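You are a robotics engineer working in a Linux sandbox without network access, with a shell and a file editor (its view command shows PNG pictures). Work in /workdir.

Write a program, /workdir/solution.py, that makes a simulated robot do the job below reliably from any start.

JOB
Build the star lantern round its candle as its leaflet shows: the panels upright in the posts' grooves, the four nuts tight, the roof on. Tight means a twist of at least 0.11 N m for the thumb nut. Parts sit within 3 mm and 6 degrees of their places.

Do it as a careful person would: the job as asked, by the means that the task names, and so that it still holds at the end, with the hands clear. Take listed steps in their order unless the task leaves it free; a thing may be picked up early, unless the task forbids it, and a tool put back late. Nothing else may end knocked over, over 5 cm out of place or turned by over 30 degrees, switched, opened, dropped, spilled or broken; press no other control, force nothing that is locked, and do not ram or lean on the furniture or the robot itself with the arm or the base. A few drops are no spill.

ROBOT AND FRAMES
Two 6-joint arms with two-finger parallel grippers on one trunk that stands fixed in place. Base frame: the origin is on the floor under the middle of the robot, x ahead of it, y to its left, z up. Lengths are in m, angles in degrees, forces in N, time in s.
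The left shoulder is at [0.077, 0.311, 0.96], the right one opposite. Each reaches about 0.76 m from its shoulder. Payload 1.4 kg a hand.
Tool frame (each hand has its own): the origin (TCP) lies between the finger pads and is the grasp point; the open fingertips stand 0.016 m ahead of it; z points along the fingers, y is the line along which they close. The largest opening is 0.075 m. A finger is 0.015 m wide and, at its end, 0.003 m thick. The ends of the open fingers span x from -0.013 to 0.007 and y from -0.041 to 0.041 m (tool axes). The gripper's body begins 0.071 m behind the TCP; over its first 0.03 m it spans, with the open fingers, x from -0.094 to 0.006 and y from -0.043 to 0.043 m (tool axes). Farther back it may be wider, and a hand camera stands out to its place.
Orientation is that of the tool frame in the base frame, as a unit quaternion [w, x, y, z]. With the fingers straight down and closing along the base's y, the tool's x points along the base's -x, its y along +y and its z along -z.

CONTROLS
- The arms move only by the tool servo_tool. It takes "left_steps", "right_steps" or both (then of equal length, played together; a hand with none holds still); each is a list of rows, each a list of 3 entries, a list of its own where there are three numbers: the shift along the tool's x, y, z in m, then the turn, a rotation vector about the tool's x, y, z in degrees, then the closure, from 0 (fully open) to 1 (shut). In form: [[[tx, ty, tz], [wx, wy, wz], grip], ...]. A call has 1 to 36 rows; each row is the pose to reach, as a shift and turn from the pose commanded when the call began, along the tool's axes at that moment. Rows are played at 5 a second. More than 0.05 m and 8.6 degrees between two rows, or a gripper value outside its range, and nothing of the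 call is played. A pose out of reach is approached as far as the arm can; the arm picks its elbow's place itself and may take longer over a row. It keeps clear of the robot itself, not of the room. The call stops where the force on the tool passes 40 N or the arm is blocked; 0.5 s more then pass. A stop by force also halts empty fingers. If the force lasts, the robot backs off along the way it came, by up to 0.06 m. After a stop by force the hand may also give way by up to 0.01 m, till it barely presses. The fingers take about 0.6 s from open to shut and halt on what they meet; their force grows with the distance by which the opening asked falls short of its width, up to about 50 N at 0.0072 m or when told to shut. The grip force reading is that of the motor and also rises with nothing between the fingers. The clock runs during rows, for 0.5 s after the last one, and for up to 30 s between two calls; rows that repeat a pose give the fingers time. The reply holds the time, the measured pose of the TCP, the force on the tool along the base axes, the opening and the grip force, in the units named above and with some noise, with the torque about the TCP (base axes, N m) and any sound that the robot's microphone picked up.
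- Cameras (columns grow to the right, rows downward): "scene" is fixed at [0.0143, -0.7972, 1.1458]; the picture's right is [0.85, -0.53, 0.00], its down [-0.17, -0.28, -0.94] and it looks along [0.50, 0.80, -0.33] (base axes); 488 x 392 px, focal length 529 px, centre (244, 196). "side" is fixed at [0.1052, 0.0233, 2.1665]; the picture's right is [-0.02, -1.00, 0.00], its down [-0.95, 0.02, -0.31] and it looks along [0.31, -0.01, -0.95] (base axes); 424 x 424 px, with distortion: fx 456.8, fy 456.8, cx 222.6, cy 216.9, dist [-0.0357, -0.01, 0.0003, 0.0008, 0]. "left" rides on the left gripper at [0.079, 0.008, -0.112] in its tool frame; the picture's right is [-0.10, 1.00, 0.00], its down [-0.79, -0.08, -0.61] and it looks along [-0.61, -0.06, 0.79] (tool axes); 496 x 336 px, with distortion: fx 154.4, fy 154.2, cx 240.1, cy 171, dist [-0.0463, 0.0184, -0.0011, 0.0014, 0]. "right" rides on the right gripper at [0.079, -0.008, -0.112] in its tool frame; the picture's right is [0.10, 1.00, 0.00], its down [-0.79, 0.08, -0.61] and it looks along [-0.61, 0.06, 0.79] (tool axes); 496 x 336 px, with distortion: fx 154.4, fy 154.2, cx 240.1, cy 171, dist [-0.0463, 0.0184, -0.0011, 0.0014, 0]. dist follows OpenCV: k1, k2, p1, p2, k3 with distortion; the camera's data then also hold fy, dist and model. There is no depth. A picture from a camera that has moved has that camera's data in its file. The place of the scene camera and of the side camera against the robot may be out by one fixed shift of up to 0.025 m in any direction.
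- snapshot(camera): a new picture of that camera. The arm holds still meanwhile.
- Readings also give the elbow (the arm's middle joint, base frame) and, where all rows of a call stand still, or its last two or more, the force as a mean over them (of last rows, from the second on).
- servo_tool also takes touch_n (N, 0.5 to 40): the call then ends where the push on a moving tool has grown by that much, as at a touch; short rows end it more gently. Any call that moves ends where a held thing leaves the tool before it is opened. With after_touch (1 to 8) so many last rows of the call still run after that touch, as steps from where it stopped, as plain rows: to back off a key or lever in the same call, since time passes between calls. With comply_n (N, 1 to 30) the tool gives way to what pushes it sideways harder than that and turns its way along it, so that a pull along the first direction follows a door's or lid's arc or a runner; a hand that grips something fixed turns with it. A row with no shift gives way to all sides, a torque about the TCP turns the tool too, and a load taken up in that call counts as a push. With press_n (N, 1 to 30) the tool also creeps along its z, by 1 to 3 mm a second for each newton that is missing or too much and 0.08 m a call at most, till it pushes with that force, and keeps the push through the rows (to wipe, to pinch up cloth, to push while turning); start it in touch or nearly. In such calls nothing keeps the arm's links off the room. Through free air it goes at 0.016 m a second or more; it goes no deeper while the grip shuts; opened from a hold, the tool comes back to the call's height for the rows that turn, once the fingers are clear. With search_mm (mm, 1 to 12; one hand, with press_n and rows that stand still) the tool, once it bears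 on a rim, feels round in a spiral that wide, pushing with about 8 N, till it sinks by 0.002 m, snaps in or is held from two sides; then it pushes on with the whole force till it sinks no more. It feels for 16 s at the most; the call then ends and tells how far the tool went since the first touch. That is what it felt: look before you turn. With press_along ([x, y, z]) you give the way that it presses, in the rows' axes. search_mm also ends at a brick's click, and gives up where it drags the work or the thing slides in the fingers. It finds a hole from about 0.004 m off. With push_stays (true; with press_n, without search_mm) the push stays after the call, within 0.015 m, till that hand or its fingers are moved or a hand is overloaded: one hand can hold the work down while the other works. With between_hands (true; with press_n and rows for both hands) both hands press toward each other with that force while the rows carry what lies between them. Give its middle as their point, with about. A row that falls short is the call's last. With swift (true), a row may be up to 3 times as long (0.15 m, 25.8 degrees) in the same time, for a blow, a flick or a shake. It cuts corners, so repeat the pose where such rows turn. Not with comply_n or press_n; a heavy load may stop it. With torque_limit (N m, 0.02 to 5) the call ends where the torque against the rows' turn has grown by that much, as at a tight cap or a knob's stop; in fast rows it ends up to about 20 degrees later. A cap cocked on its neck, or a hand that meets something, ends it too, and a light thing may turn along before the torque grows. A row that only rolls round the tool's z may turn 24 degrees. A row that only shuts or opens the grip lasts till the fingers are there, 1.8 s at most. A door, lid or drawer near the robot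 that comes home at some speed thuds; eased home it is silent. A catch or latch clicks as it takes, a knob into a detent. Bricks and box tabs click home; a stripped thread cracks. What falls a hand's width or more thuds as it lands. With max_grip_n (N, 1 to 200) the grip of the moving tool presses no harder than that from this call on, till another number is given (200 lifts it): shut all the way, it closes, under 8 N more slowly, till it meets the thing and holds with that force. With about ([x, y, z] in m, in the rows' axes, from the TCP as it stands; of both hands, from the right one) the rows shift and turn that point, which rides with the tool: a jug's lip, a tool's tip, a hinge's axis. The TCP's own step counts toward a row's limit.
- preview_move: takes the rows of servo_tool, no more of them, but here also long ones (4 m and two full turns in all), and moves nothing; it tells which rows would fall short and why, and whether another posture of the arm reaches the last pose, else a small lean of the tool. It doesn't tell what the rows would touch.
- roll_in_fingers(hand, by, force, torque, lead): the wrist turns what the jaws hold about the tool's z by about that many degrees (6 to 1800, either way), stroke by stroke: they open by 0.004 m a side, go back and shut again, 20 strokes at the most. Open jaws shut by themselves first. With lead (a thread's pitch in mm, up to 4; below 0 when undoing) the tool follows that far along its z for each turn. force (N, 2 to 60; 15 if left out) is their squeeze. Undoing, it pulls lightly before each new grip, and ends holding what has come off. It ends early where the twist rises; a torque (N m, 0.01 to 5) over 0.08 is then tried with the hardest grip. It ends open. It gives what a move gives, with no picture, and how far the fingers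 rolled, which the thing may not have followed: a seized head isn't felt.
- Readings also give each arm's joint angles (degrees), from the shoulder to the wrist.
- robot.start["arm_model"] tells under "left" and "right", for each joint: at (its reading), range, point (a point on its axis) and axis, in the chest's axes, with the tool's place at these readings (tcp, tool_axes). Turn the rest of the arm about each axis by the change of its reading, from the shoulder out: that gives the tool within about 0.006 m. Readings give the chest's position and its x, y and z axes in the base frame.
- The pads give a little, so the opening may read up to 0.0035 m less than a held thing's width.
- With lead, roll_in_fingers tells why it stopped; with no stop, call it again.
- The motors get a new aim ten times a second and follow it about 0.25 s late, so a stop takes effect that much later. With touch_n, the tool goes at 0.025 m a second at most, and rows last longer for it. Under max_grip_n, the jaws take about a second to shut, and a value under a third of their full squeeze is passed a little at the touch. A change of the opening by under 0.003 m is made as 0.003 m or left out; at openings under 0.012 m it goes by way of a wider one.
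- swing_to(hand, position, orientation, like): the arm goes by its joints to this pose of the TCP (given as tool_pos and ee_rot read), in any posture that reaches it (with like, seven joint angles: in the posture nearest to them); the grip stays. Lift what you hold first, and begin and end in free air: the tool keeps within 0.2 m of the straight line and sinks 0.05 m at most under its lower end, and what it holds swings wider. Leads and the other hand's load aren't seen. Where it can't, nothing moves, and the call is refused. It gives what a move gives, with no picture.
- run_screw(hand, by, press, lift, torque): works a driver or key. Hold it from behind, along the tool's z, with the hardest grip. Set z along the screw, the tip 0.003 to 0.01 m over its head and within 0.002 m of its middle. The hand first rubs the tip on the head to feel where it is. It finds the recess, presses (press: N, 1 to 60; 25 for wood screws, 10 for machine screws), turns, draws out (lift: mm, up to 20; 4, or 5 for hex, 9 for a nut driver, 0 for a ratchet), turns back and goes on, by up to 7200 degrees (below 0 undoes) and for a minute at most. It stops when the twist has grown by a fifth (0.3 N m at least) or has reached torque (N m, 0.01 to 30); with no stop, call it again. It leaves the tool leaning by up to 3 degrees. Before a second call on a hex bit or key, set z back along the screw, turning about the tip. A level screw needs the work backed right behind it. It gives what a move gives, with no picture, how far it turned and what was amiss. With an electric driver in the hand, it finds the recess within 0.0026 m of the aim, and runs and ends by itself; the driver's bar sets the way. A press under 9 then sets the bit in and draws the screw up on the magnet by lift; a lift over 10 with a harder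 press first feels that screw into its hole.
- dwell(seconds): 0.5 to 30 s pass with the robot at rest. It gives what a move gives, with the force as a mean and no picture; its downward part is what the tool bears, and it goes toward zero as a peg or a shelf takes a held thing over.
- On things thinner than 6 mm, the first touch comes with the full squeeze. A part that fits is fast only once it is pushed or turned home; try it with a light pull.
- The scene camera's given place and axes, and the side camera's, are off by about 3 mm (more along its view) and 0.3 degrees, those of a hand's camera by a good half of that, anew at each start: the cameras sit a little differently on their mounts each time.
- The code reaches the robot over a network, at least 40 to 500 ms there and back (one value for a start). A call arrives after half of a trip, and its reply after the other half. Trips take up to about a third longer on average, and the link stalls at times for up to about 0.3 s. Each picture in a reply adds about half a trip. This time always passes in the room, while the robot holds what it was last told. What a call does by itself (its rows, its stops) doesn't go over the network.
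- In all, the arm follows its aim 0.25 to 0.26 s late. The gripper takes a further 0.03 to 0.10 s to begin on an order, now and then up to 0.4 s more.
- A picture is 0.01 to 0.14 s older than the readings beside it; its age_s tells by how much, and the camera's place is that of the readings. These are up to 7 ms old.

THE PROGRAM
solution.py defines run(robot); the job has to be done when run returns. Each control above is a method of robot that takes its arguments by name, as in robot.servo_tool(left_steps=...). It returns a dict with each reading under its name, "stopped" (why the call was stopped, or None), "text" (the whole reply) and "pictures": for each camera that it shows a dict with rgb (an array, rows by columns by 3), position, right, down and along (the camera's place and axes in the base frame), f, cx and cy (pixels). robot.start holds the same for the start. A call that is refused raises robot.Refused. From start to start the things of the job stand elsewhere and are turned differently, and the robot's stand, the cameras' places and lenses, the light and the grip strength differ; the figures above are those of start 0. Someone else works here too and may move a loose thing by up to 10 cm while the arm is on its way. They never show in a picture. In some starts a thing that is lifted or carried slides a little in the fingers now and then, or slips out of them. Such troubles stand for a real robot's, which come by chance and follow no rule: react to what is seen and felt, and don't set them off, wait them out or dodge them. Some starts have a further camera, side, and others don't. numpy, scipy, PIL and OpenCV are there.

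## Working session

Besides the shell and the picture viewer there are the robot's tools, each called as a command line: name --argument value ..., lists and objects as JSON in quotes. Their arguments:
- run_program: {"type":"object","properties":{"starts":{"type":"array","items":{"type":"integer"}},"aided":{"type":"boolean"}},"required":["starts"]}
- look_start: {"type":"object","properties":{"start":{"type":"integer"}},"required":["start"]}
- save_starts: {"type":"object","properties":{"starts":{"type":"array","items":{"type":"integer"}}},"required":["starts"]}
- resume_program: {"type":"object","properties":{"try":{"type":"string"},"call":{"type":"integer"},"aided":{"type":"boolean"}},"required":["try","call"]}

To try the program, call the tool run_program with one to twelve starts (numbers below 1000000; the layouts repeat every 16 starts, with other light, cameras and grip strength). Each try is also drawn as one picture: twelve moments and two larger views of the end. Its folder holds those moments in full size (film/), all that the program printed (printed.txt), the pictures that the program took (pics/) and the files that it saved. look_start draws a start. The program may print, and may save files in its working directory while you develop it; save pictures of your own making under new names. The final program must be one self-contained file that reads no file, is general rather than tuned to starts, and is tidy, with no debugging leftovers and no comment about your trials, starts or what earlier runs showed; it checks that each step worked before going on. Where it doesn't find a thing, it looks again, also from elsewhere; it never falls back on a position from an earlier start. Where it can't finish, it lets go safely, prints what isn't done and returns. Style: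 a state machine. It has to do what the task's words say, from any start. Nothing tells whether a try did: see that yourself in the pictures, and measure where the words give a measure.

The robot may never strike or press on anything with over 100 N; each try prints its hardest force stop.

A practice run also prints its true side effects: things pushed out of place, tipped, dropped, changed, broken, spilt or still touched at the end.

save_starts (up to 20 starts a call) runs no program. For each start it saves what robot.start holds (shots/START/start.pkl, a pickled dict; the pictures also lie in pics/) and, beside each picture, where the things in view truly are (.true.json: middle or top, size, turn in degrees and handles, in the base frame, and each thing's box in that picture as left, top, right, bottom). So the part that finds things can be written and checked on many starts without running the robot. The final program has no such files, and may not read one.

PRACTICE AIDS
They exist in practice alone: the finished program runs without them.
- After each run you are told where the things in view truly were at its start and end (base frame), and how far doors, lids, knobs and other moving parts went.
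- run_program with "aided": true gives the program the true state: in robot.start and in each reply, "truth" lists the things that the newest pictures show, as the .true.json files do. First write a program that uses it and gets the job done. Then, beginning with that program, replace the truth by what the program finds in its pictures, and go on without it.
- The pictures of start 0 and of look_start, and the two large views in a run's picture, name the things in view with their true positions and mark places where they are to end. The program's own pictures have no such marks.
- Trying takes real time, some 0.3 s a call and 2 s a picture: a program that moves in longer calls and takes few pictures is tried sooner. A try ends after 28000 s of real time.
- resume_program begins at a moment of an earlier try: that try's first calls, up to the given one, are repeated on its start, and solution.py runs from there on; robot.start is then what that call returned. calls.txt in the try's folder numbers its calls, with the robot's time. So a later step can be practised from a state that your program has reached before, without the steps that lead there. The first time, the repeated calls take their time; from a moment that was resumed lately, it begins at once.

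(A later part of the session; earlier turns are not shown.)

```bash
cd /workdir && wc -l src/*.py exp/*.py tools/*.py
```

```text
   101 src/a_geo.py
   280 src/b_shapes.py
   145 src/c_arm.py
   217 src/d_view.py
   184 src/e_world.py
   196 src/f_find.py
   118 src/g_space.py
   220 src/h_plan.py
    88 src/i_rig.py
    69 exp/base0.py
    25 exp/e1.py
    24 exp/e2.py
    49 exp/e3.py
    40 exp/e4.py
    44 exp/e5.py
    24 exp/e6.py
    26 exp/pk.py
    15 exp/tap.py
    21 tools/b1.py
    47 tools/ba0.py
     2 tools/c0.py
    30 tools/c1.py
    30 tools/c2.py
     8 tools/c3.py
    15 tools/dry.py
    22 tools/f1.py
     9 tools/g1.py
    32 tools/g2.py
    12 tools/g3.py
    34 tools/g4.py
     8 tools/k1.py
    16 tools/kin0.py
    19 tools/ld.py
    31 tools/lib.py
    10 tools/m1.py
    15 tools/mont.py
    39 tools/p1.py
     7 tools/t1.py
     7 tools/t2.py
    26 tools/t3.py
    40 tools/t4.py
     7 tools/t5.py
    19 tools/t6.py
    11 tools/tr.py
    17 tools/tr2.py
   143 tools/v0.py
     9 tools/z1.py
  2551 total
```

```bash
cd /workdir && cat src/a_geo.py src/b_shapes.py src/c_arm.py
```

```text
"""Builds the star lantern: cup, candle, posts, panels, top frame, nuts, roof.

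The hand cameras fit edge models of the parts to their pictures. A Kalman filter
turns these fits into the parts' poses and into the error of each arm. Every part
is planned as a grasp that is reachable and free at both its ends, steered to its
seat by sight, and checked there. A state machine orders the steps and repeats
those that fail.
"""
import functools
import itertools

import cv2
import numpy as np
from scipy.spatial import ConvexHull
from scipy.spatial.transform import Rotation

MM = 1e-3
DEG = np.pi / 180
HANDS = ("left", "right")
UP = np.array([0.0, 0.0, 1.0])


# ---------------------------------------------------------------- poses

def rot_x(a):
    c, s = np.cos(a), np.sin(a)
    return np.array([[1, 0, 0], [0, c, -s], [0, s, c]])


def rot_y(a):
    c, s = np.cos(a), np.sin(a)
    return np.array([[c, 0, s], [0, 1, 0], [-s, 0, c]])


def rot_z(a):
    c, s = np.cos(a), np.sin(a)
    return np.array([[c, -s, 0], [s, c, 0], [0, 0, 1]])


def rot_exp(w):
    return cv2.Rodrigues(np.asarray(w, float))[0]


def rot_log(R):
    return Rotation.from_matrix(R).as_rotvec()


def pose(p=(0, 0, 0), R=None):
    T = np.eye(4)
    T[:3, 3] = p
    if R is not None:
        T[:3, :3] = R
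    return T


def inv(T):
    return pose(-T[:3, :3].T @ T[:3, 3], T[:3, :3].T)


def apply(T, points):
    return np.asarray(points) @ T[:3, :3].T + T[:3, 3]


def shifted(T, d):
    return pose(T[:3, 3] + d, T[:3, :3])


def nudged(T, d):
    """T shifted by d[:3] and turned about its own origin by d[3:], in its parent's axes."""
    return pose(T[:3, 3] + d[:3], rot_exp(d[3:]) @ T[:3, :3])


def offset(A, B):
    """The nudge that takes pose A to pose B."""
    return np.r_[B[:3, 3] - A[:3, 3], rot_log(B[:3, :3] @ A[:3, :3].T)]


def unit(v):
    v = np.asarray(v, float)
    return v / np.maximum(np.linalg.norm(v, axis=-1, keepdims=True), 1e-12)


def norm(v):
    return float(np.linalg.norm(v))


def skew(v):
    return np.array([[0, -v[2], v[1]], [v[2], 0, -v[0]], [-v[1], v[0], 0]])


def wrap(a, period=2 * np.pi):
    return (a + period / 2) % period - period / 2


def yaw_of(T):
    return float(np.arctan2(T[1, 0] - T[0, 1], T[0, 0] + T[1, 1]))


def tilt_of(T):
    return float(np.arccos(np.clip(T[2, 2], -1, 1)))



# ---------------------------------------------------------------- shapes

TEAL, BROWN, BRASS, WOOD, BLUE, WAX, RED, TABLE, GREY = range(9)


def rect(a, b, x=0.0, y=0.0):
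    return [(x - a, y - b), (x + a, y - b), (x + a, y + b), (x - a, y + b)]


def circle(r, x=0.0, y=0.0, n=16):
    return [(x + r * np.cos(t), y + r * np.sin(t)) for t in np.arange(n) * 2 * np.pi / n]


def corners(low, high):
    return np.array(list(itertools.product(*zip(low, high))), float)


class Shape:
    """Edges for the cameras, and convex solids for sight lines and clearances. Built in mm."""

    def __init__(self):
        self.edges, self.hulls = [], []

    def edge(self, a, b, one_face, other_face, tone, smooth=False):
        self.edges.append(np.r_[a, b, unit(one_face), unit(other_face), tone, smooth])

    def solid(self, points, tone=GREY):
        self.hulls.append((np.array(points, float) * MM, tone))

    def prism(self, outline, low, high, tone, solid=True):
        faces = self.rim(outline, high, tone, 1)
        for i, (a, b) in enumerate(zip(outline, outline[1:] + outline[:1])):
            self.edge([*a, low], [*b, low], -UP, faces[i], tone)
            self.edge([*a, low], [*a, high], faces[i - 1], faces[i], tone)
        if solid:
            self.solid([(*a, z) for a in outline for z in (low, high)], tone)

    def rim(self, outline, z, tone, outward=-1, face=UP):
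        """Where walls meet a level face: the walls of a hole, or with outward=1 of a block."""
        faces = []
        for a, b in zip(outline, outline[1:] + outline[:1]):
            faces.append(outward * unit([b[1] - a[1], a[0] - b[0], 0]))
            self.edge([*a, z], [*b, z], face, faces[-1], tone)
        return faces

    def lathe(self, profile, tone, at=(0, 0), n=20, solid=True):
        """A turned solid, or with n=4 a square one; profile lists radius, height, is-sharp."""
        turn = (np.arange(n + 1) + 0.5) * 2 * np.pi / n
        scale = np.sqrt(2) if n == 4 else 2 / (1 + np.cos(np.pi / n))
        rings = [np.c_[at[0] + r * scale * np.cos(turn), at[1] + r * scale * np.sin(turn),
                       np.full(n + 1, z)] for r, z, _ in profile]
        middle, below = turn[:-1] + np.pi / n, None
        for j, ((r0, z0, sharp), (r1, z1, _)) in enumerate(zip(profile, profile[1:])):
            faces = np.c_[(z1 - z0) * np.cos(middle), (z1 - z0) * np.sin(middle), np.full(n, r0 - r1)]
            for i in range(n):
                if z1 != z0:
                    self.edge(rings[j][i], rings[j + 1][i], faces[i - 1], faces[i], tone, n != 4)
                if j:
                    self.edge(rings[j][i], rings[j][i + 1], below[i], faces[i], tone, not sharp)
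            below = faces
        if solid:
            self.solid(np.vstack([ring[:-1:1 if n == 4 else 2] for ring in rings]), tone)

    def close(self, spacing=4.0):
        """Derives the face planes, the points along the solids' edges and those on their faces."""
        table = np.array(self.edges).reshape(-1, 14)
        self.a, self.b = table[:, :3] * MM, table[:, 3:6] * MM
        self.one_face, self.other_face = table[:, 6:9], table[:, 9:12]
        self.tone, self.smooth = table[:, 12].astype(int), table[:, 13] > 0
        planes, wire, skin = [], [], []
        rng = np.random.default_rng(0)
        hulls = [ConvexHull(points) for points, _ in self.hulls]
        patch = sum(hull.area for hull in hulls) / 300
        for hull, (points, tone) in zip(hulls, self.hulls):
            planes.append(np.unique(hull.equations.round(6), axis=0))
            for i, (triangle, beside) in enumerate(zip(hull.simplices, hull.neighbors)):
                a, b, c = points[triangle]
                for (p, q), j in zip(((b, c), (a, c), (a, b)), beside):
                    if j > i and hull.equations[i, :3] @ hull.equations[j, :3] < 0.9999:
                        wire.append(np.linspace(p, q, int(norm(q - p) / (spacing * MM)) + 2))
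                count = int(norm(np.cross(b - a, c - a)) / 2 / patch + rng.random())
                for mix in rng.dirichlet((1, 1, 1), count):
                    skin.append(np.r_[mix @ points[triangle], hull.equations[i, :3], tone])
        self.planes = np.vstack(planes)
        self.firsts = np.cumsum([0] + [len(p) for p in planes[:-1]])
        wire = np.vstack(wire)
        self.wire = wire[np.unique((wire / (spacing * MM / 2)).round(), axis=0, return_index=True)[1]]
        self.tips = np.vstack([hull.points[hull.vertices] for hull in hulls])
        self.skin, self.patch = np.array(skin), patch
        self.low, self.high = self.tips.min(0), self.tips.max(0)
        self.centre = (self.low + self.high) / 2
        self.radius = np.linalg.norm(self.tips - self.centre, axis=1).max()
        return self

    def distance(self, points):
        """For each point a lower bound of its distance to the solids; negative inside."""
        heights = points @ self.planes[:, :3].T + self.planes[:, 3]
        return np.maximum.reduceat(heights, self.firsts, axis=1).min(1)

    def blocks(self, eye, points, grow):
        """Which of the sight lines from eye to the points pass through a solid grown by grow."""
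        at_eye = self.planes[:, :3] @ eye + self.planes[:, 3] - grow
        rise = (points - eye) @ self.planes[:, :3].T
        rise[np.abs(rise) < 1e-12] = 1e-12
        t = -at_eye / rise
        enter = np.maximum.reduceat(np.where(rise < 0, t, 0), self.firsts, axis=1)
        leave = np.minimum.reduceat(np.where(rise > 0, t, 1), self.firsts, axis=1)
        return (np.maximum(enter, 0) < np.minimum(leave, 1)).any(1)


def gap_between(one, A, other, B, enough):
    """The clearance between two posed shapes; any value from enough on stands for more."""
    if norm(apply(A, one.centre) - apply(B, other.centre)) - one.radius - other.radius > enough:
        return enough
    least, T = enough, inv(A) @ B
    for shape, points in ((one, apply(T, other.wire)), (other, apply(inv(T), one.wire))):
        near = points[((points > shape.low - enough) & (points < shape.high + enough)).all(1)]
        if len(near):
            least = min(least, shape.distance(near).min())
    return least


# The kit, in mm. Each part's origin is the middle of its foot.
TABLE_Z, MAT_Z = 0.740, 0.749
MAT_HALF = (180, 380)
ROD, ROD_TOP, PLATE = 42, 116, 17.4
SOCKET_FLOOR, RECESS_FLOOR, CUP_FLOOR = 14, 14, 2
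POST_HEIGHT, FRAME_HEIGHT = 85, 8
POST_STANDS = ((-20, 130, 0), (-20, 190, -90), (55, 130, 180), (55, 190, -90))
RACK_SLOTS = tuple((-20 + 42 * k, 300) for k in range(4))
FRAME_STAND = (70, -290, 9)


def mat_shape():
    s = Shape()
    s.prism(rect(*MAT_HALF), -9, 0, TEAL)
    return s.close(40)


def stands_shape():
    """The panels' rack and the frame's rails, which are fixed to the mat."""
    s = Shape()
    s.solid(corners((-43, 253, 0), (128, 347, 17)), TEAL)
    for y in (-320, -260):
        s.solid(corners((0, y - 4, 0), (140, y + 4, 9)), TEAL)
    return s.close(8)


def room_shape():
    """The leaflet behind the mat and the wall at its left, in the mat's frame."""
    s = Shape()
    s.solid([(x, y, z) for y in (-330, 330) for x, z in ((185, -9), (340, 265), (450, -9))])
    s.solid(corners((-700, 630, -9), (450, 700, 700)))
    return s.close(60)


def base_shape():
    s = Shape()
    s.prism(rect(60, 60), 0, PLATE, BROWN)
    s.rim(circle(21, n=24), PLATE, BROWN)
    for x, y in rect(ROD, ROD):
        s.rim(rect(10.65, 10.65, x, y), PLATE, BROWN)
        s.lathe([(2, PLATE + 2, 0), (2, ROD_TOP - 1.5, 0), (1, ROD_TOP, 0), (0, ROD_TOP, 0)],
                BRASS, (x, y), 12)
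    return s.close(3)


def post_shape():
    """The grooves face +x and +y."""
    s, top = Shape(), POST_HEIGHT
    s.prism(rect(9.9, 9.9), 0, top, WOOD)
    for z, face in ((top, UP), (0, -UP)):
        s.rim(circle(2.75, n=12), z, WOOD, face=face)
    for R in (np.eye(3), rot_z(np.pi / 2)):
        for y in (-2.5, 2.5):
            s.edge(R @ [9.9, y, 0], R @ [9.9, y, top], R[:, 0], R[:, 0], WOOD)
            for z, face in ((top, UP), (0, -UP)):
                s.edge(R @ [9.9, y, z], R @ [5.3, y, z], face, face, WOOD)
        for z, face in ((top, UP), (0, -UP)):
            s.edge(R @ [5.3, -2.5, z], R @ [5.3, 2.5, z], face, face, WOOD)
    return s.close()


def panel_shape():
    s = Shape()
    s.prism(rect(36, 2), 0, 80, BLUE)
    star = [((9.7 if i % 2 else 25) * np.sin(i * np.pi / 5), 40.5 + (9.7 if i % 2 else 25) * np.cos(i * np.pi / 5))
            for i in range(11)]
    for y in (-2, 2):
        for (x0, z0), (x1, z1) in zip(star, star[1:]):
            s.edge([x0, y, z0], [x1, y, z1], [0, y, 0], [0, y, 0], BLUE)
    return s.close()


def frame_shape():
    s, top = Shape(), FRAME_HEIGHT
    s.prism(rect(60, 60), 0, top, BROWN, solid=False)
    for z, face in ((top, UP), (0, -UP)):
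        s.rim(rect(24.3, 24.3), z, BROWN, face=face)
        for x, y in rect(ROD, ROD):
            s.rim(circle(3.1, x, y, 12), z, BROWN, face=face)
    for k in range(4):
        s.solid(corners((24.3, -60, 0), (60, 24.3, top)) @ rot_z(k * np.pi / 2).round(), BROWN)
    return s.close(5)


def nut_shape():
    s = Shape()
    s.lathe([(0, 0, 1), (8.3, 0, 1), (8.3, 10.6, 0), (7.05, 13.6, 0), (4.15, 15.5, 0), (0, 16, 0)], BRASS)
    s.rim(circle(2.3, n=10), 0, BRASS, face=-UP)
    return s.close()


def cup_shape():
    s = Shape()
    s.lathe([(0, 0, 1), (19.8, 0, 1), (19.8, 16, 1), (18, 16, 1), (18, CUP_FLOOR, 1), (0, CUP_FLOOR, 0)],
            BRASS, n=24, solid=False)
    s.solid([(x, y, z) for x, y in circle(19.8, n=12) for z in (0, CUP_FLOOR)], BRASS)
    for k in range(12):
        s.solid([rot_z(turn * np.pi / 6) @ [r, 0, z] for turn in (k, k + 1) for r in (18.4, 19.9) for z in (0, 16)], BRASS)
    return s.close()


def candle_shape():
    s = Shape()
    s.lathe([(0, 0, 1), (17, 0, 1), (17, 40, 1), (0, 40, 0)], WAX, n=24)
    s.solid([(x, y, z) for x, y in circle(2.5, n=6) for z in (40, 50)], WAX)
    return s.close()


def roof_shape():
    s = Shape()
    s.lathe([(0, 7, 1), (31, 7, 1), (31, 9.6, 1), (7, 29, 1), (0, 29, 0)], RED, n=4)
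    s.lathe([(0, 32.5, 0), (8, 32.5, 1), (8, 41.5, 1), (5, 44, 1), (0, 44, 0)], BRASS, n=16)
    s.solid(corners((-23, -23, 0), (23, 23, 7)), RED)
    return s.close()


# A finger's sections along the tool's z: z, least x, inner and outer face beyond the opening.
FINGER = ((16, -5, 0, 2), (6, -13, 0, 3), (-10, -25, 0.5, 5.5), (-28, -42, 1.5, 12.5),
          (-41, -57, 2, 18), (-50, -85, 3, 22), (-54, -94, 3, 24), (-71, -94, 3.5, 24))


@functools.lru_cache(maxsize=None)
def gripper_shape(opening):
    """A gripper with its camera, at an opening in whole mm, in the tool's frame."""
    s = Shape()
    for side in (-1, 1):
        for first, last in ((0, 2), (2, 4), (4, 7)):
            s.solid([(x, side * (opening / 2 + y), z) for z, least, inner, outer in FINGER[first:last + 1]
                     for x in (least, 6.5) for y in (inner, outer)])
    s.solid(corners((-94, -opening / 2 - 4, -72), (6, opening / 2 + 4, -62)))
    s.solid(corners((-94, -43, -93), (4, 43, -72)))
    s.solid([(x, y, z) for x, y in circle(31, -44, 0, 8) + [(-96, -16), (-96, 16)] for z in (-190, -93)])
    return s.close(5)


def camera_shape():
    s = Shape()
    s.solid(corners((-15, -15, -128), (75, 15, -116)))
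    s.solid([(87 + x, y, z - 122) for x, z in circle(16, n=4) for y in (-22, 22)])
    return s.close(6)


def block_shape(low, high, spacing=15):
    s = Shape()
    s.solid(corners(low, high))
    return s.close(spacing)


SHAPES = {"mat": mat_shape(), "base": base_shape(), "cup": cup_shape(), "candle": candle_shape(),
          "post": post_shape(), "panel": panel_shape(), "frame": frame_shape(), "nut": nut_shape(),
          "roof": roof_shape()}
STANDS, ROOM, CAMERA = stands_shape(), room_shape(), camera_shape()
TABLE_TOP = block_shape((-215, -700, -100), (450, 700, -9), 200)
PLATFORM = block_shape((-100, -445, 795), (163, 445, 860))
WRIST = block_shape((-65, -40, -35), (40, 40, 105))
FOREARM = block_shape((-95, -38, -30), (-20, 38, 250))


# ---------------------------------------------------------------- arms

UPPER_ARM, FOREARM_SPAN, WRIST_SPAN = 0.264, np.array([-0.06, 0.0, 0.245]), 0.074
TCP = np.array([0.044, 0.0, 0.1664])
LIMITS = np.array([[-140, 140], [-80, 115], [24, 168], [-85.5, 85.5], [-84, 84], [-115, 115]]) * DEG
JOINT_AXES = (2, 1, 1, 1, 0, 2)

# An arm's errors: joint offsets, sag per N m, the shoulder's place, two link lengths,
# the camera's mount, and the play that the last motion has left in the joints.
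OFFSETS, SAG, SHOULDER, LINKS, MOUNT, PLAY = (
    slice(0, 6), slice(6, 10), slice(10, 16), slice(16, 18), slice(18, 24), slice(24, 30))
PLAY_SPREAD = np.array([0.16, 0.04, 0.04, 0.05, 0.07, 0.07]) * DEG
USUAL_SAG = np.array([0.0, 0.0, 0.5, 0.35]) * DEG
ERROR_SPREAD = np.r_[[2 * DEG] * 6, np.array([0.1, 0.1, 0.3, 0.3]) * DEG, [6 * MM] * 3, [0.7 * DEG] * 3,
                     [1.2 * MM] * 2, [2 * MM] * 3, [0.25 * DEG] * 3, PLAY_SPREAD]


def link_frames(shoulder, q, stretch=(0.0, 0.0)):
    """The frames of the six joints and of the tool. The joints: swing, shoulder, elbow, pitch, side, roll."""
    spans = ((0, 0, 0), (0.02, 0, 0), (0, 0, UPPER_ARM + stretch[0]), FOREARM_SPAN + stretch[1] * UP,
             (0, 0, WRIST_SPAN), (0, 0, 0))
    frames, T = [], shoulder
    for span, axis, angle in zip(spans, JOINT_AXES, q):
        T = T @ pose(span, (rot_x, rot_y, rot_z)[axis](angle))
        frames.append(T)
    return frames + [T @ pose(TCP)]


def joint_angles(shoulder, T, stretch=(0.0, 0.0)):
    """The joint angles for one tool pose or a stack of them; NaN out of reach."""
    T = inv(shoulder) @ T
    R = T[..., :3, :3]
    wrist = T[..., :3, 3] - R @ TCP
    swing = np.arctan2(wrist[..., 1], wrist[..., 0])
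    c, s = np.cos(swing)[..., None], np.sin(swing)[..., None]
    ahead, across = c * R[..., 0, :] + s * R[..., 1, :], c * R[..., 1, :] - s * R[..., 0, :]
    pitch = np.arctan2(ahead[..., 2], R[..., 2, 2]) % (2 * np.pi)
    u = np.hypot(wrist[..., 0], wrist[..., 1]) - 0.02 - WRIST_SPAN * np.sin(pitch)
    v = wrist[..., 2] - WRIST_SPAN * np.cos(pitch)
    span = FOREARM_SPAN + stretch[1] * UP
    upper, fore, crook = UPPER_ARM + stretch[0], norm(span), np.arctan2(-span[0], span[2])
    bend = (u * u + v * v - upper ** 2 - fore ** 2) / (2 * upper * fore)
    bend = np.arccos(np.where(np.abs(bend) <= 1, bend, np.nan))
    lean = np.arctan2(u, v) - np.arctan2(fore * np.sin(bend), upper + fore * np.cos(bend))
    return np.stack([swing, lean, bend + crook, pitch - lean - bend - crook,
                     -np.arcsin(np.clip(across[..., 2], -1, 1)), np.arctan2(across[..., 0], across[..., 1])], -1)


def gravity_torques(q):
    """What the arm's weight puts on the shoulder, elbow, pitch and side joints, in N m."""
    a1, a2, a3, side = q[..., 1], q[..., 1] + q[..., 2], q[..., 1:4].sum(-1), q[..., 4]
    pitch = (0.98 + 0.53 * np.cos(side)) * np.sin(a3)
    elbow = pitch + 17.7 * (0.245 * np.sin(a2) - 0.06 * np.cos(a2))
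    return np.stack([elbow + 7.4 * np.sin(a1), elbow, pitch, 0.53 * np.cos(a3) * np.sin(side)], -1)


def twists(T):
    """The matrix that turns a nudge of pose T into a twist about the world's origin."""
    J = np.eye(6)
    J[:3, 3:] = skew(T[:3, 3])
    return J


def spun(R):
    return np.kron(np.eye(2), R)


def read_pose(reply, hand):
    w, x, y, z = reply[hand + "_ee_rot"]
    return pose(reply[hand + "_tool_pos"], Rotation.from_quat([x, y, z, w]).as_matrix())


def camera_pose(picture):
    U, _, V = np.linalg.svd(np.c_[picture["right"], picture["down"], picture["along"]])
    return pose(picture["position"], U @ V)


class Arm:
    """What is known of one arm: its readings, and the errors between them and its true pose."""

    def __init__(self, name, start, first):
        self.name, self.side = name, 1 if name == "left" else -1
        self.shoulder = pose((0.06, 0.3 * self.side, 0.96))
        self.states = slice(first, first + len(ERROR_SPREAD))
        self.errors = np.zeros(len(ERROR_SPREAD))
        self.errors[SAG] = USUAL_SAG
        self.aim = read_pose(start, name)
        self.mount = inv(self.aim) @ camera_pose(start["pictures"][name])
        self.closure, self.width = 0.0, 0.0
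        self.read(start)

    def read(self, reply):
        self.q = joint_angles(self.shoulder, read_pose(reply, self.name))
        self.opening = reply[self.name + "_finger_gap"]

    def bends(self, q):
        more = np.zeros(np.shape(q))
        more[..., 1:5] = gravity_torques(q) * self.errors[SAG]
        return self.errors[OFFSETS] + more

    def frames(self, q=None):
        """The true frames at the readings q, or as the arm stands."""
        q, play = (self.q, self.errors[PLAY]) if q is None else (q, 0)
        return link_frames(nudged(self.shoulder, self.errors[SHOULDER]), q + self.bends(q) + play,
                           self.errors[LINKS])

    def tool(self, q=None):
        return self.frames(q)[-1]

    def eye(self):
        """The camera's true pose in the tool's frame."""
        return nudged(self.mount, self.errors[MOUNT])

    def solve(self, T):
        """The readings at which the tool truly stands at T; NaN where it cannot."""
        q = joint_angles(nudged(self.shoulder, self.errors[SHOULDER]), T, self.errors[LINKS])
        q = q - self.bends(q)
        return np.where(((q > LIMITS[:, 0]) & (q < LIMITS[:, 1])).all(-1, keepdims=True), q, np.nan)

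    def slopes(self, camera=False):
        """The twist of the tool, or of its camera, for a change of each error."""
        frames = self.frames()
        J = np.zeros((6, len(ERROR_SPREAD)))
        for i, (T, axis) in enumerate(zip(frames, JOINT_AXES)):
            J[:, i] = np.r_[np.cross(T[:3, 3], T[:3, axis]), T[:3, axis]]
        J[:, SAG] = J[:, 1:5] * gravity_torques(self.q)
        J[:, SHOULDER] = twists(frames[0])
        J[:3, LINKS] = np.c_[frames[1][:3, 2], frames[2][:3, 2]]
        J[:, PLAY] = J[:, OFFSETS]
        if camera:
            J[:, MOUNT] = twists(frames[-1] @ self.eye()) @ spun(frames[-1][:3, :3])
        return J

    def bodies(self, q=None, opening=None):
        """The posed shapes of the hand, its camera, the wrist and the forearm."""
        frames = self.frames(q)
        hand = gripper_shape(round((self.opening if opening is None else opening) / MM))
        return [(hand, frames[6]), (CAMERA, frames[6]), (WRIST, frames[3]), (FOREARM, frames[2])]


def tool_pose(place, heading, tilt, roll=0.0):
    """Fingers down, leaning by tilt towards heading, then rolled about their own axis."""
    return pose(place, rot_z(heading) @ rot_y(np.pi - tilt) @ rot_z(roll))
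```

```bash
cd /workdir && cat src/d_view.py src/e_world.py
```

```text
# ---------------------------------------------------------------- pictures

# Colours are log(red / green), log(blue / green) and log(green), less those of the mat.
# Per tone: the first two, their change with the third, their spreads and correlation,
# then the third and its spread.
TONES = np.array([
    [0.000, 0.000, -0.025, 0.017, 0.035, 0.030, -0.3, -0.05, 0.30],
    [0.550, -0.326, 0.039, -0.065, 0.060, 0.075, -0.7, -0.68, 0.30],
    [0.358, -0.650, -0.091, 0.450, 0.110, 0.210, -0.7, -0.35, 0.42],
    [0.336, -0.264, -0.045, 0.073, 0.035, 0.040, -0.6, 0.00, 0.32],
    [-0.181, 0.600, -0.059, 0.037, 0.080, 0.130, -0.5, -0.93, 0.32],
    [0.250, -0.165, 0.001, 0.070, 0.028, 0.030, -0.6, 0.31, 0.30],
    [0.880, 0.020, -0.177, 0.049, 0.150, 0.050, -0.2, -0.75, 0.35],
    [0.338, -0.226, -0.048, 0.060, 0.022, 0.028, -0.4, 0.29, 0.26],
    [0.186, 0.059, -0.044, 0.033, 0.045, 0.045, -0.2, -0.90, 0.55]], np.float32)


def balanced_colours(rgb):
    logs = np.log(cv2.GaussianBlur(rgb.astype(np.float32), (0, 0), 0.6) + 6)
    colours = np.dstack([logs[..., 0] - logs[..., 1], logs[..., 2] - logs[..., 1], logs[..., 1]])
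    some, mat = colours[::3, ::3].reshape(-1, 3), np.array([-0.175, -0.08, 4.75], np.float32)
    for window in ((0.11, 0.12, 0.7), (0.05, 0.05, 0.5), (0.03, 0.03, 0.4)):
        near = some[(np.abs(some - mat) < window).all(1)]
        if len(near) > 30:
            mat = np.median(near, axis=0)
    return colours - mat


def tone_chances(rgb):
    """For each tone a map of the chance that a pixel shows it."""
    red, blue, light = np.moveaxis(balanced_colours(rgb), 2, 0).copy()
    odds = []
    for u, v, du, dv, su, sv, r, level, sl in TONES:
        a, b = (red - u - du * light) / su, (blue - v - dv * light) / sv
        off = (a * a - 2 * r * a * b + b * b) / (1 - r * r) + ((light - level) / sl) ** 2
        odds.append((1 + off / 12) ** -7.5 / (su * sv * sl * np.sqrt(1 - r * r)))
    chances = np.array(odds) / (sum(odds) + 1)
    chances[WOOD] += 0.6 * chances[TABLE] + 0.4 * chances[WAX]
    return chances


class View:
    """One picture, with its camera's pose T and the posed shapes of the robot that may hide things."""

    def __init__(self, picture, arm=None, stance=()):
        self.arm, self.stance = arm, stance
        self.rgb = np.ascontiguousarray(picture["rgb"])
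        self.size = np.array(self.rgb.shape[1::-1])
        self.focal = np.array([picture["f"], picture.get("fy", picture["f"])])
        self.centre = np.array([picture["cx"], picture["cy"]]) - 0.5
        self.dist = np.array(picture.get("dist", np.zeros(5)), float)
        self.image, self.chances = self.rgb.astype(np.float32), tone_chances(self.rgb)
        self.T = self.reading = camera_pose(picture)
        self.screens = []

    @property
    def eye(self):
        return self.T[:3, 3]

    def project(self, points):
        """The points' pixels, and which of them lie within the picture."""
        P = (points - self.eye) @ self.T[:3, :3]
        z = np.maximum(P[..., 2], 1e-3)
        x, y = np.clip(P[..., 0] / z, -3, 3), np.clip(P[..., 1] / z, -3, 3)
        k1, k2, p1, p2, k3 = self.dist
        r2 = x * x + y * y
        near = np.minimum(r2, 4)
        radial = 1 + near * (k1 + near * (k2 + near * k3))
        uv = np.stack([x * radial + 2 * p1 * x * y + p2 * (r2 + 2 * x * x),
                       y * radial + p1 * (r2 + 2 * y * y) + 2 * p2 * x * y], -1) * self.focal + self.centre
        return uv, (P[..., 2] > 0.02) & (r2 < 3.5) & ((uv > 2) & (uv < self.size - 3)).all(-1)

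    def open_part(self, screens, level, step=2):
        """A map of where the camera sees down to the given level past all screens."""
        u, v = np.meshgrid(*(np.arange(0, n, step) + (step - 1) / 2 for n in self.size))
        K = np.array([[self.focal[0], 0, self.centre[0]], [0, self.focal[1], self.centre[1]], [0, 0, 1]])
        rays = cv2.undistortPoints(np.c_[u.ravel(), v.ravel()][:, None], K, self.dist)[:, 0]
        rays = np.c_[rays, np.ones(len(rays))] @ self.T[:3, :3].T
        points = self.eye + rays * ((self.eye[2] - level) / np.maximum(-rays[:, 2:], 0.2))
        free = in_sight(self.eye, points, screens).reshape(u.shape).astype(np.float32)
        return cv2.resize(free, None, fx=step, fy=step)[:self.size[1], :self.size[0]]


def pixels(image, uv):
    uv = uv.astype(np.float32)
    flat = uv.reshape(len(uv), -1, 2)
    values = cv2.remap(image, flat[..., 0], flat[..., 1], cv2.INTER_LINEAR, borderMode=cv2.BORDER_REPLICATE)
    return values.reshape(uv.shape[:-1] + image.shape[2:])


def in_sight(eye, points, screens):
    """Which points are not hidden from eye. A screen is a shape, its pose and a margin."""
    free = np.ones(len(points), bool)
    rays = points - eye
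    lengths = np.linalg.norm(rays, axis=1)
    for shape, T, grow in screens:
        centre, radius = apply(T, shape.centre) - eye, shape.radius + 2 * abs(grow)
        along = rays @ centre / lengths
        near = free & (centre @ centre - along ** 2 < radius ** 2) & (along > -radius) & (along - radius < lengths)
        if near.any():
            back = inv(T)
            free[near] = ~shape.blocks(apply(back, eye), apply(back, points[near]), grow)
    return free


class Outline:
    """Points on the visible edges of a posed shape, and where the picture shows these edges."""

    def __init__(self, view, shape, T, screens, reach):
        eye = apply(inv(T), view.eye)
        rays = eye - (shape.a + shape.b) / 2
        one, other = (rays * shape.one_face).sum(1) > 0, (rays * shape.other_face).sum(1) > 0
        rim = one != other
        shown = np.nonzero(np.where(shape.smooth | (reach > 4), rim, one | other))[0]
        run, rays = shape.b[shown] - shape.a[shown], rays[shown]
        length = np.linalg.norm(np.cross(run, rays), axis=1) / (rays * rays).sum(1) * view.focal[0]
        count = np.clip(np.round(length / 2.5 + 0.3), 0, 60).astype(int)
        edge = np.repeat(shown, count)
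        part = (np.arange(len(edge)) - np.repeat(np.cumsum(count) - count, count) + 0.5) / np.repeat(count, count)
        points = apply(T, shape.a[edge] + part[:, None] * (shape.b[edge] - shape.a[edge]))
        uv, good = view.project(points)
        good[good] = in_sight(view.eye, points[good], screens + [(shape, T, -0.4 * MM)])
        edge, self.points, self.uv = edge[good], points[good], uv[good]
        self.rim, self.tone = rim[edge], shape.tone[edge]
        if len(edge) < 4:
            self.points, self.rim, self.shift, self.strength = self.points[:0], self.rim[:0], np.zeros(0), np.zeros(0)
            return
        moves = (view.project(self.points[:, None] + 1e-5 * np.eye(3))[0] - self.uv[:, None]) / 1e-5
        self.along = unit(np.einsum("nk,nkd->nd", (shape.b[edge] - shape.a[edge]) @ T[:3, :3].T, moves))
        self.across = self.along[:, ::-1] * [-1, 1]
        slope = np.einsum("nkd,nd->nk", moves, self.across)
        outward = (shape.one_face[edge] + shape.other_face[edge]) @ T[:3, :3].T
        flip = np.where((slope * outward).sum(1) < 0, -1, 1)[:, None]
        self.across, slope = self.across * flip, slope * flip
        self.slopes = np.c_[slope, np.cross(self.points, slope)]
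        self.shift, self.strength = (self.by_tone if reach > 4 else self.by_contrast)(view, reach)

    def __len__(self):
        return len(self.points)

    def profiles(self, view, steps):
        uv = self.uv[:, None] + steps[:, None] * self.across[:, None]
        chance = np.zeros(uv.shape[:2])
        for tone in np.unique(self.tone):
            chance[self.tone == tone] = pixels(view.chances[tone], uv[self.tone == tone])
        return uv, chance

    def by_tone(self, view, reach):
        """Where the shape's tone ends, seen from inside."""
        width = int(np.clip(reach / 2, 3, 8))
        steps = np.arange(-int(reach) - width, int(reach) + width) + 0.5
        total = np.pad(np.cumsum(self.profiles(view, steps)[1], axis=1), ((0, 0), (1, 0)))
        drop = (2 * total[:, width:-width] - total[:, :-2 * width] - total[:, 2 * width:]) / width
        places = np.arange(-int(reach), int(reach) + 1)
        best = (drop * np.exp(-0.5 * (places / reach) ** 2)).argmax(1)
        return places[best].astype(float), np.clip(drop[np.arange(len(best)), best] * 1.5, 0, 1) ** 2

    def by_contrast(self, view, reach):
        """The likeliest step of colour across each edge, to a fraction of a pixel."""
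        steps = np.arange(-np.ceil(reach) - 2, np.ceil(reach) + 2.1, 0.5)
        uv, chance = self.profiles(view, steps)
        colour = sum(pixels(view.image, uv + k * self.along[:, None]) for k in (-1, 0, 1)) / 3
        step = colour[:, 5:-1] - colour[:, 1:-5]
        step -= 0.6 * self.rim[:, None, None] * step.mean(2, keepdims=True)
        step = np.linalg.norm(step, axis=2)
        gate = np.where(self.rim[:, None], 0.15 + 0.85 * chance[:, :-8] * (1 - 0.6 * chance[:, 8:]), 0.5)
        before, here, after, places = step[:, :-2], step[:, 1:-1], step[:, 2:], steps[4:-4]
        strength = ((here >= after) & (here > before)) * gate * here ** 2 / (here ** 2 + 12 ** 2)
        best = (strength * np.sqrt(here) * np.exp(-0.5 * (places / reach) ** 2)).argmax(1)
        at = np.arange(len(best)), best
        bend = np.minimum(before[at] - 2 * here[at] + after[at], -1e-6)
        return places[best] + np.clip(0.25 * (before[at] - after[at]) / bend, -0.5, 0.5), strength[at]

    def evidence(self, twist, tolerance):
        """Information matrix and vector about the shape's twist against the camera.

        Points that miss by more than tolerance pixels after the given twist count little,
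        and the points of one outline are not independent: more of them add less and less.
        """
        miss = self.shift - self.slopes @ twist
        weight = self.strength / (1 + (miss / tolerance) ** 2) ** 2
        weight = weight / (1 + weight.sum() / 50) / (0.6 * tolerance) ** 2
        return self.slopes.T @ (self.slopes * weight[:, None]), self.slopes.T @ (weight * self.shift)

    def support(self):
        """For each point how well the picture bears it out, from 0 to 1."""
        return self.strength * np.exp(-0.5 * (self.shift / 0.6) ** 2)


def merit(views, shape, T, screens):
    """How well views bear a pose out: a sum to compare poses by, and the shares of its rim and its tone."""
    total = rim = borne = area = matched = 0.0
    for view in views:
        outline = Outline(view, shape, T, view.screens + screens, 1.5)
        support = outline.support()
        seen, share = tone_match(view, shape, T, view.screens + screens)
        total += (support - np.where(outline.rim, 0.3, 0.15)).sum() + seen * (share - 0.5) / 12
        rim, borne = rim + outline.rim.sum(), borne + support[outline.rim].sum()
        area, matched = area + seen, matched + seen * share
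    return total, borne / (rim + 10), matched / (area + 30)


def tone_match(view, shape, T, screens):
    """The visible area of a posed shape in pixels, and the share of it that has the shape's tones."""
    points, normals = apply(T, shape.skin[:, :3]), shape.skin[:, 3:6] @ T[:3, :3].T
    rays = view.eye - points
    area = (rays * normals).sum(1) / np.linalg.norm(rays, axis=1) ** 3 * shape.patch * view.focal[0] ** 2
    uv, good = view.project(points)
    good &= area > 0
    good[good] = in_sight(view.eye, points[good], screens + [(shape, T, -0.4 * MM)])
    total, matched = area[good].sum(), 0.0
    for tone in np.unique(shape.skin[good, 6]):
        of_tone = good & (shape.skin[:, 6] == tone)
        matched += area[of_tone] @ pixels(view.chances[int(tone)], uv[of_tone])
    return total, matched / max(total, 1e-9)


# ---------------------------------------------------------------- the filter

def spread(shift, turn, height=None, lean=None):
    """Standard deviations of a nudge from mm and degrees; height and lean default to shift and turn."""
    height, lean = shift if height is None else height, turn if lean is None else lean
    return np.r_[np.array([shift, shift, height]) * MM, np.array([lean, lean, turn]) * DEG]


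class Thing:
    """A part, or the mat. Its pose is kept in the frame of what carries it: the mat, a hand or the base."""

    def __init__(self, kind, first):
        self.kind, self.shape = kind, SHAPES[kind]
        self.states = slice(first, first + 6)
        self.local, self.carrier, self.seat = None, None, None

    @property
    def known(self):
        return self.local is not None

    def rides(self, owner):
        """Whether it is owner, or moves with it."""
        return owner in (self, self.carrier) or (isinstance(self.carrier, Thing) and self.carrier.rides(owner))

    @property
    def middle(self):
        return apply(self.T, self.shape.centre)

    def parent(self):
        if self.carrier is None:
            return np.eye(4)
        return self.carrier.tool() if isinstance(self.carrier, Arm) else self.carrier.T

    @property
    def T(self):
        return self.parent() @ self.local


class World:
    """A Kalman filter over both arms' errors and the poses of all things."""

    KIT = ["mat", "base", "cup", "candle", "frame", "roof"] + ["post", "panel", "nut"] * 4

    def __init__(self, start):
        n = len(ERROR_SPREAD)
        self.arms = [Arm(name, start, i * n) for i, name in enumerate(HANDS)]
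        self.things = [Thing(kind, 2 * n + 6 * i) for i, kind in enumerate(self.KIT)]
        self.mat, self.base = self.things[:2]
        self.P = np.diag(np.r_[ERROR_SPREAD, ERROR_SPREAD, np.zeros(6 * len(self.KIT))] ** 2)

    def parts(self, kind=None):
        return [thing for thing in self.things[1:] if thing.known and kind in (None, thing.kind)]

    def other(self, arm):
        return self.arms[arm is self.arms[0]]

    def forget(self, states, deviations):
        self.P[states, :] = self.P[:, states] = 0
        self.P[states, states] = np.diag(np.square(deviations))

    def put(self, thing, T, deviations):
        thing.carrier = None if thing is self.mat else self.mat
        thing.local = inv(thing.parent()) @ T
        self.forget(thing.states, deviations)

    def loosen(self, thing, deviations, about=None):
        """Adds doubt about a thing's pose; its turns are about a point in its carrier's frame."""
        M = twists(pose(np.zeros(3) if about is None else about - thing.local[:3, 3])) * deviations
        self.P[thing.states, thing.states] += M @ M.T

    def moved(self, arm):
        """A motion leaves a new, unknown play in the joints."""
        arm.errors[PLAY] = 0
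        self.forget(slice(arm.states.start + PLAY.start, arm.states.stop), PLAY_SPREAD)

    def slopes(self, owner, camera=False):
        """The twist of a thing, a tool or its camera for a change of each state."""
        J = np.zeros((6, len(self.P)))
        if isinstance(owner, Arm):
            J[:, owner.states] = owner.slopes(camera)
        elif owner is not None:
            J += self.slopes(owner.carrier)
            J[:, owner.states] = twists(owner.T) @ spun(owner.parent()[:3, :3])
        return J

    def hand_over(self, thing, carrier):
        """From now on the thing moves with carrier."""
        T, J = thing.T, self.slopes(thing)
        thing.carrier = carrier
        thing.local = inv(thing.parent()) @ T
        F = np.eye(len(self.P))
        F[thing.states] = np.linalg.solve(twists(T) @ spun(thing.parent()[:3, :3]), J - self.slopes(carrier))
        self.P = F @ self.P @ F.T

    def shift_states(self, d):
        for arm in self.arms:
            arm.errors = arm.errors + d[arm.states]
        for thing in self.things:
            if thing.known:
                thing.local = nudged(thing.local, d[thing.states])

    def screens(self, but=None):
        """The shapes on the table that may hide a thing."""
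        screens = [(thing.shape, thing.T, 0.2 * MM) for thing in self.parts() if thing is not but]
        return screens + [(STANDS, self.mat.T, 0.0), (self.mat.shape, self.mat.T, -2 * MM), (PLATFORM, np.eye(4), 0.01)]

    def stance(self):
        return [(arm.q, arm.opening) for arm in self.arms]

    def stand(self, stance):
        for arm, (q, opening) in zip(self.arms, stance):
            arm.q, arm.opening = q, opening

    def view(self, picture, arm):
        """A hand camera's picture, with how both arms stand in it."""
        view = View(picture, arm, self.stance())
        self.place_view(view)
        return view

    def fit_mounts(self, views):
        """The cameras' places as read on their tools; a mean, since the tools' readings are rounded."""
        for k, arm in enumerate(self.arms):
            mounts = [inv(link_frames(arm.shoulder, view.stance[k][0])[-1]) @ view.reading
                      for view in views if view.arm is arm]
            arm.mount = nudged(arm.mount, np.mean([offset(arm.mount, mount) for mount in mounts], axis=0))

    def calibrate(self, views, doubt, together):
        """Goes through earlier views once more, with a share of the first doubt about the arms."""
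        now = self.stance()
        for arm in self.arms:
            self.forget(arm.states, doubt * ERROR_SPREAD)
        for some in [views] if together else [[view] for view in views]:
            self.observe(some, [self.mat] + self.parts())
            for arm in self.arms:
                self.moved(arm)
        self.stand(now)

    def place_view(self, view):
        self.stand(view.stance)
        arm = view.arm
        arm.q = joint_angles(arm.shoulder, view.reading @ inv(arm.mount))
        view.T = arm.tool() @ arm.eye()
        view.screens = [(arm.bodies()[0][0], arm.tool(), 1.5 * MM)]
        view.screens += [(shape, T, 3 * MM) for shape, T in self.other(arm).bodies()]

    def blur(self, view, thing, J):
        """How far off the thing's corners may appear, in pixels."""
        points = apply(thing.T, corners(thing.shape.low, thing.shape.high))
        C = J @ self.P @ J.T
        moves = [np.c_[np.eye(3), -skew(point)] for point in points]
        return view.focal[0] * np.mean([np.sqrt(np.trace(M @ C @ M.T) / 2) / max(norm(point - view.eye), 0.05)
                                        for M, point in zip(moves, points)])

    def observe(self, views, things):
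        """Updates the filter by the things' edges in hand cameras' pictures, from coarse to fine."""
        total, slopes, reaches = np.zeros(len(self.P)), {}, {}
        for view in views:
            self.place_view(view)
            eye = self.slopes(view.arm, camera=True)
            for thing in things:
                slopes[view, thing] = self.slopes(thing) - eye
                reaches[view, thing] = np.clip(2.5 * self.blur(view, thing, slopes[view, thing]), 2.5, 40)
        while reaches:
            found = [(Outline(view, thing.shape, thing.T, view.screens + self.screens(thing), reach),
                      slopes[view, thing], reach) for (view, thing), reach in reaches.items()]
            step = np.zeros(len(total))
            for ease in (2.5, 1.5, 1.0):
                information, pull = np.zeros(self.P.shape), np.zeros(len(total))
                for outline, J, reach in found:
                    if len(outline):
                        A, b = outline.evidence(J @ step, ease * (0.25 + 0.2 * reach))
                        information, pull = information + J.T @ A @ J, pull + J.T @ b
                P = np.linalg.solve(np.eye(len(total)) + self.P @ information, self.P)
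                step = P @ (pull + information @ total) - total
            total += step
            self.shift_states(step)
            for view in views:
                self.place_view(view)
            if max(reaches.values()) <= 1.5:
                self.P = (P + P.T) / 2
                break
            reaches = {key: max(reach * 0.65, 1.5) for key, reach in reaches.items()}
```

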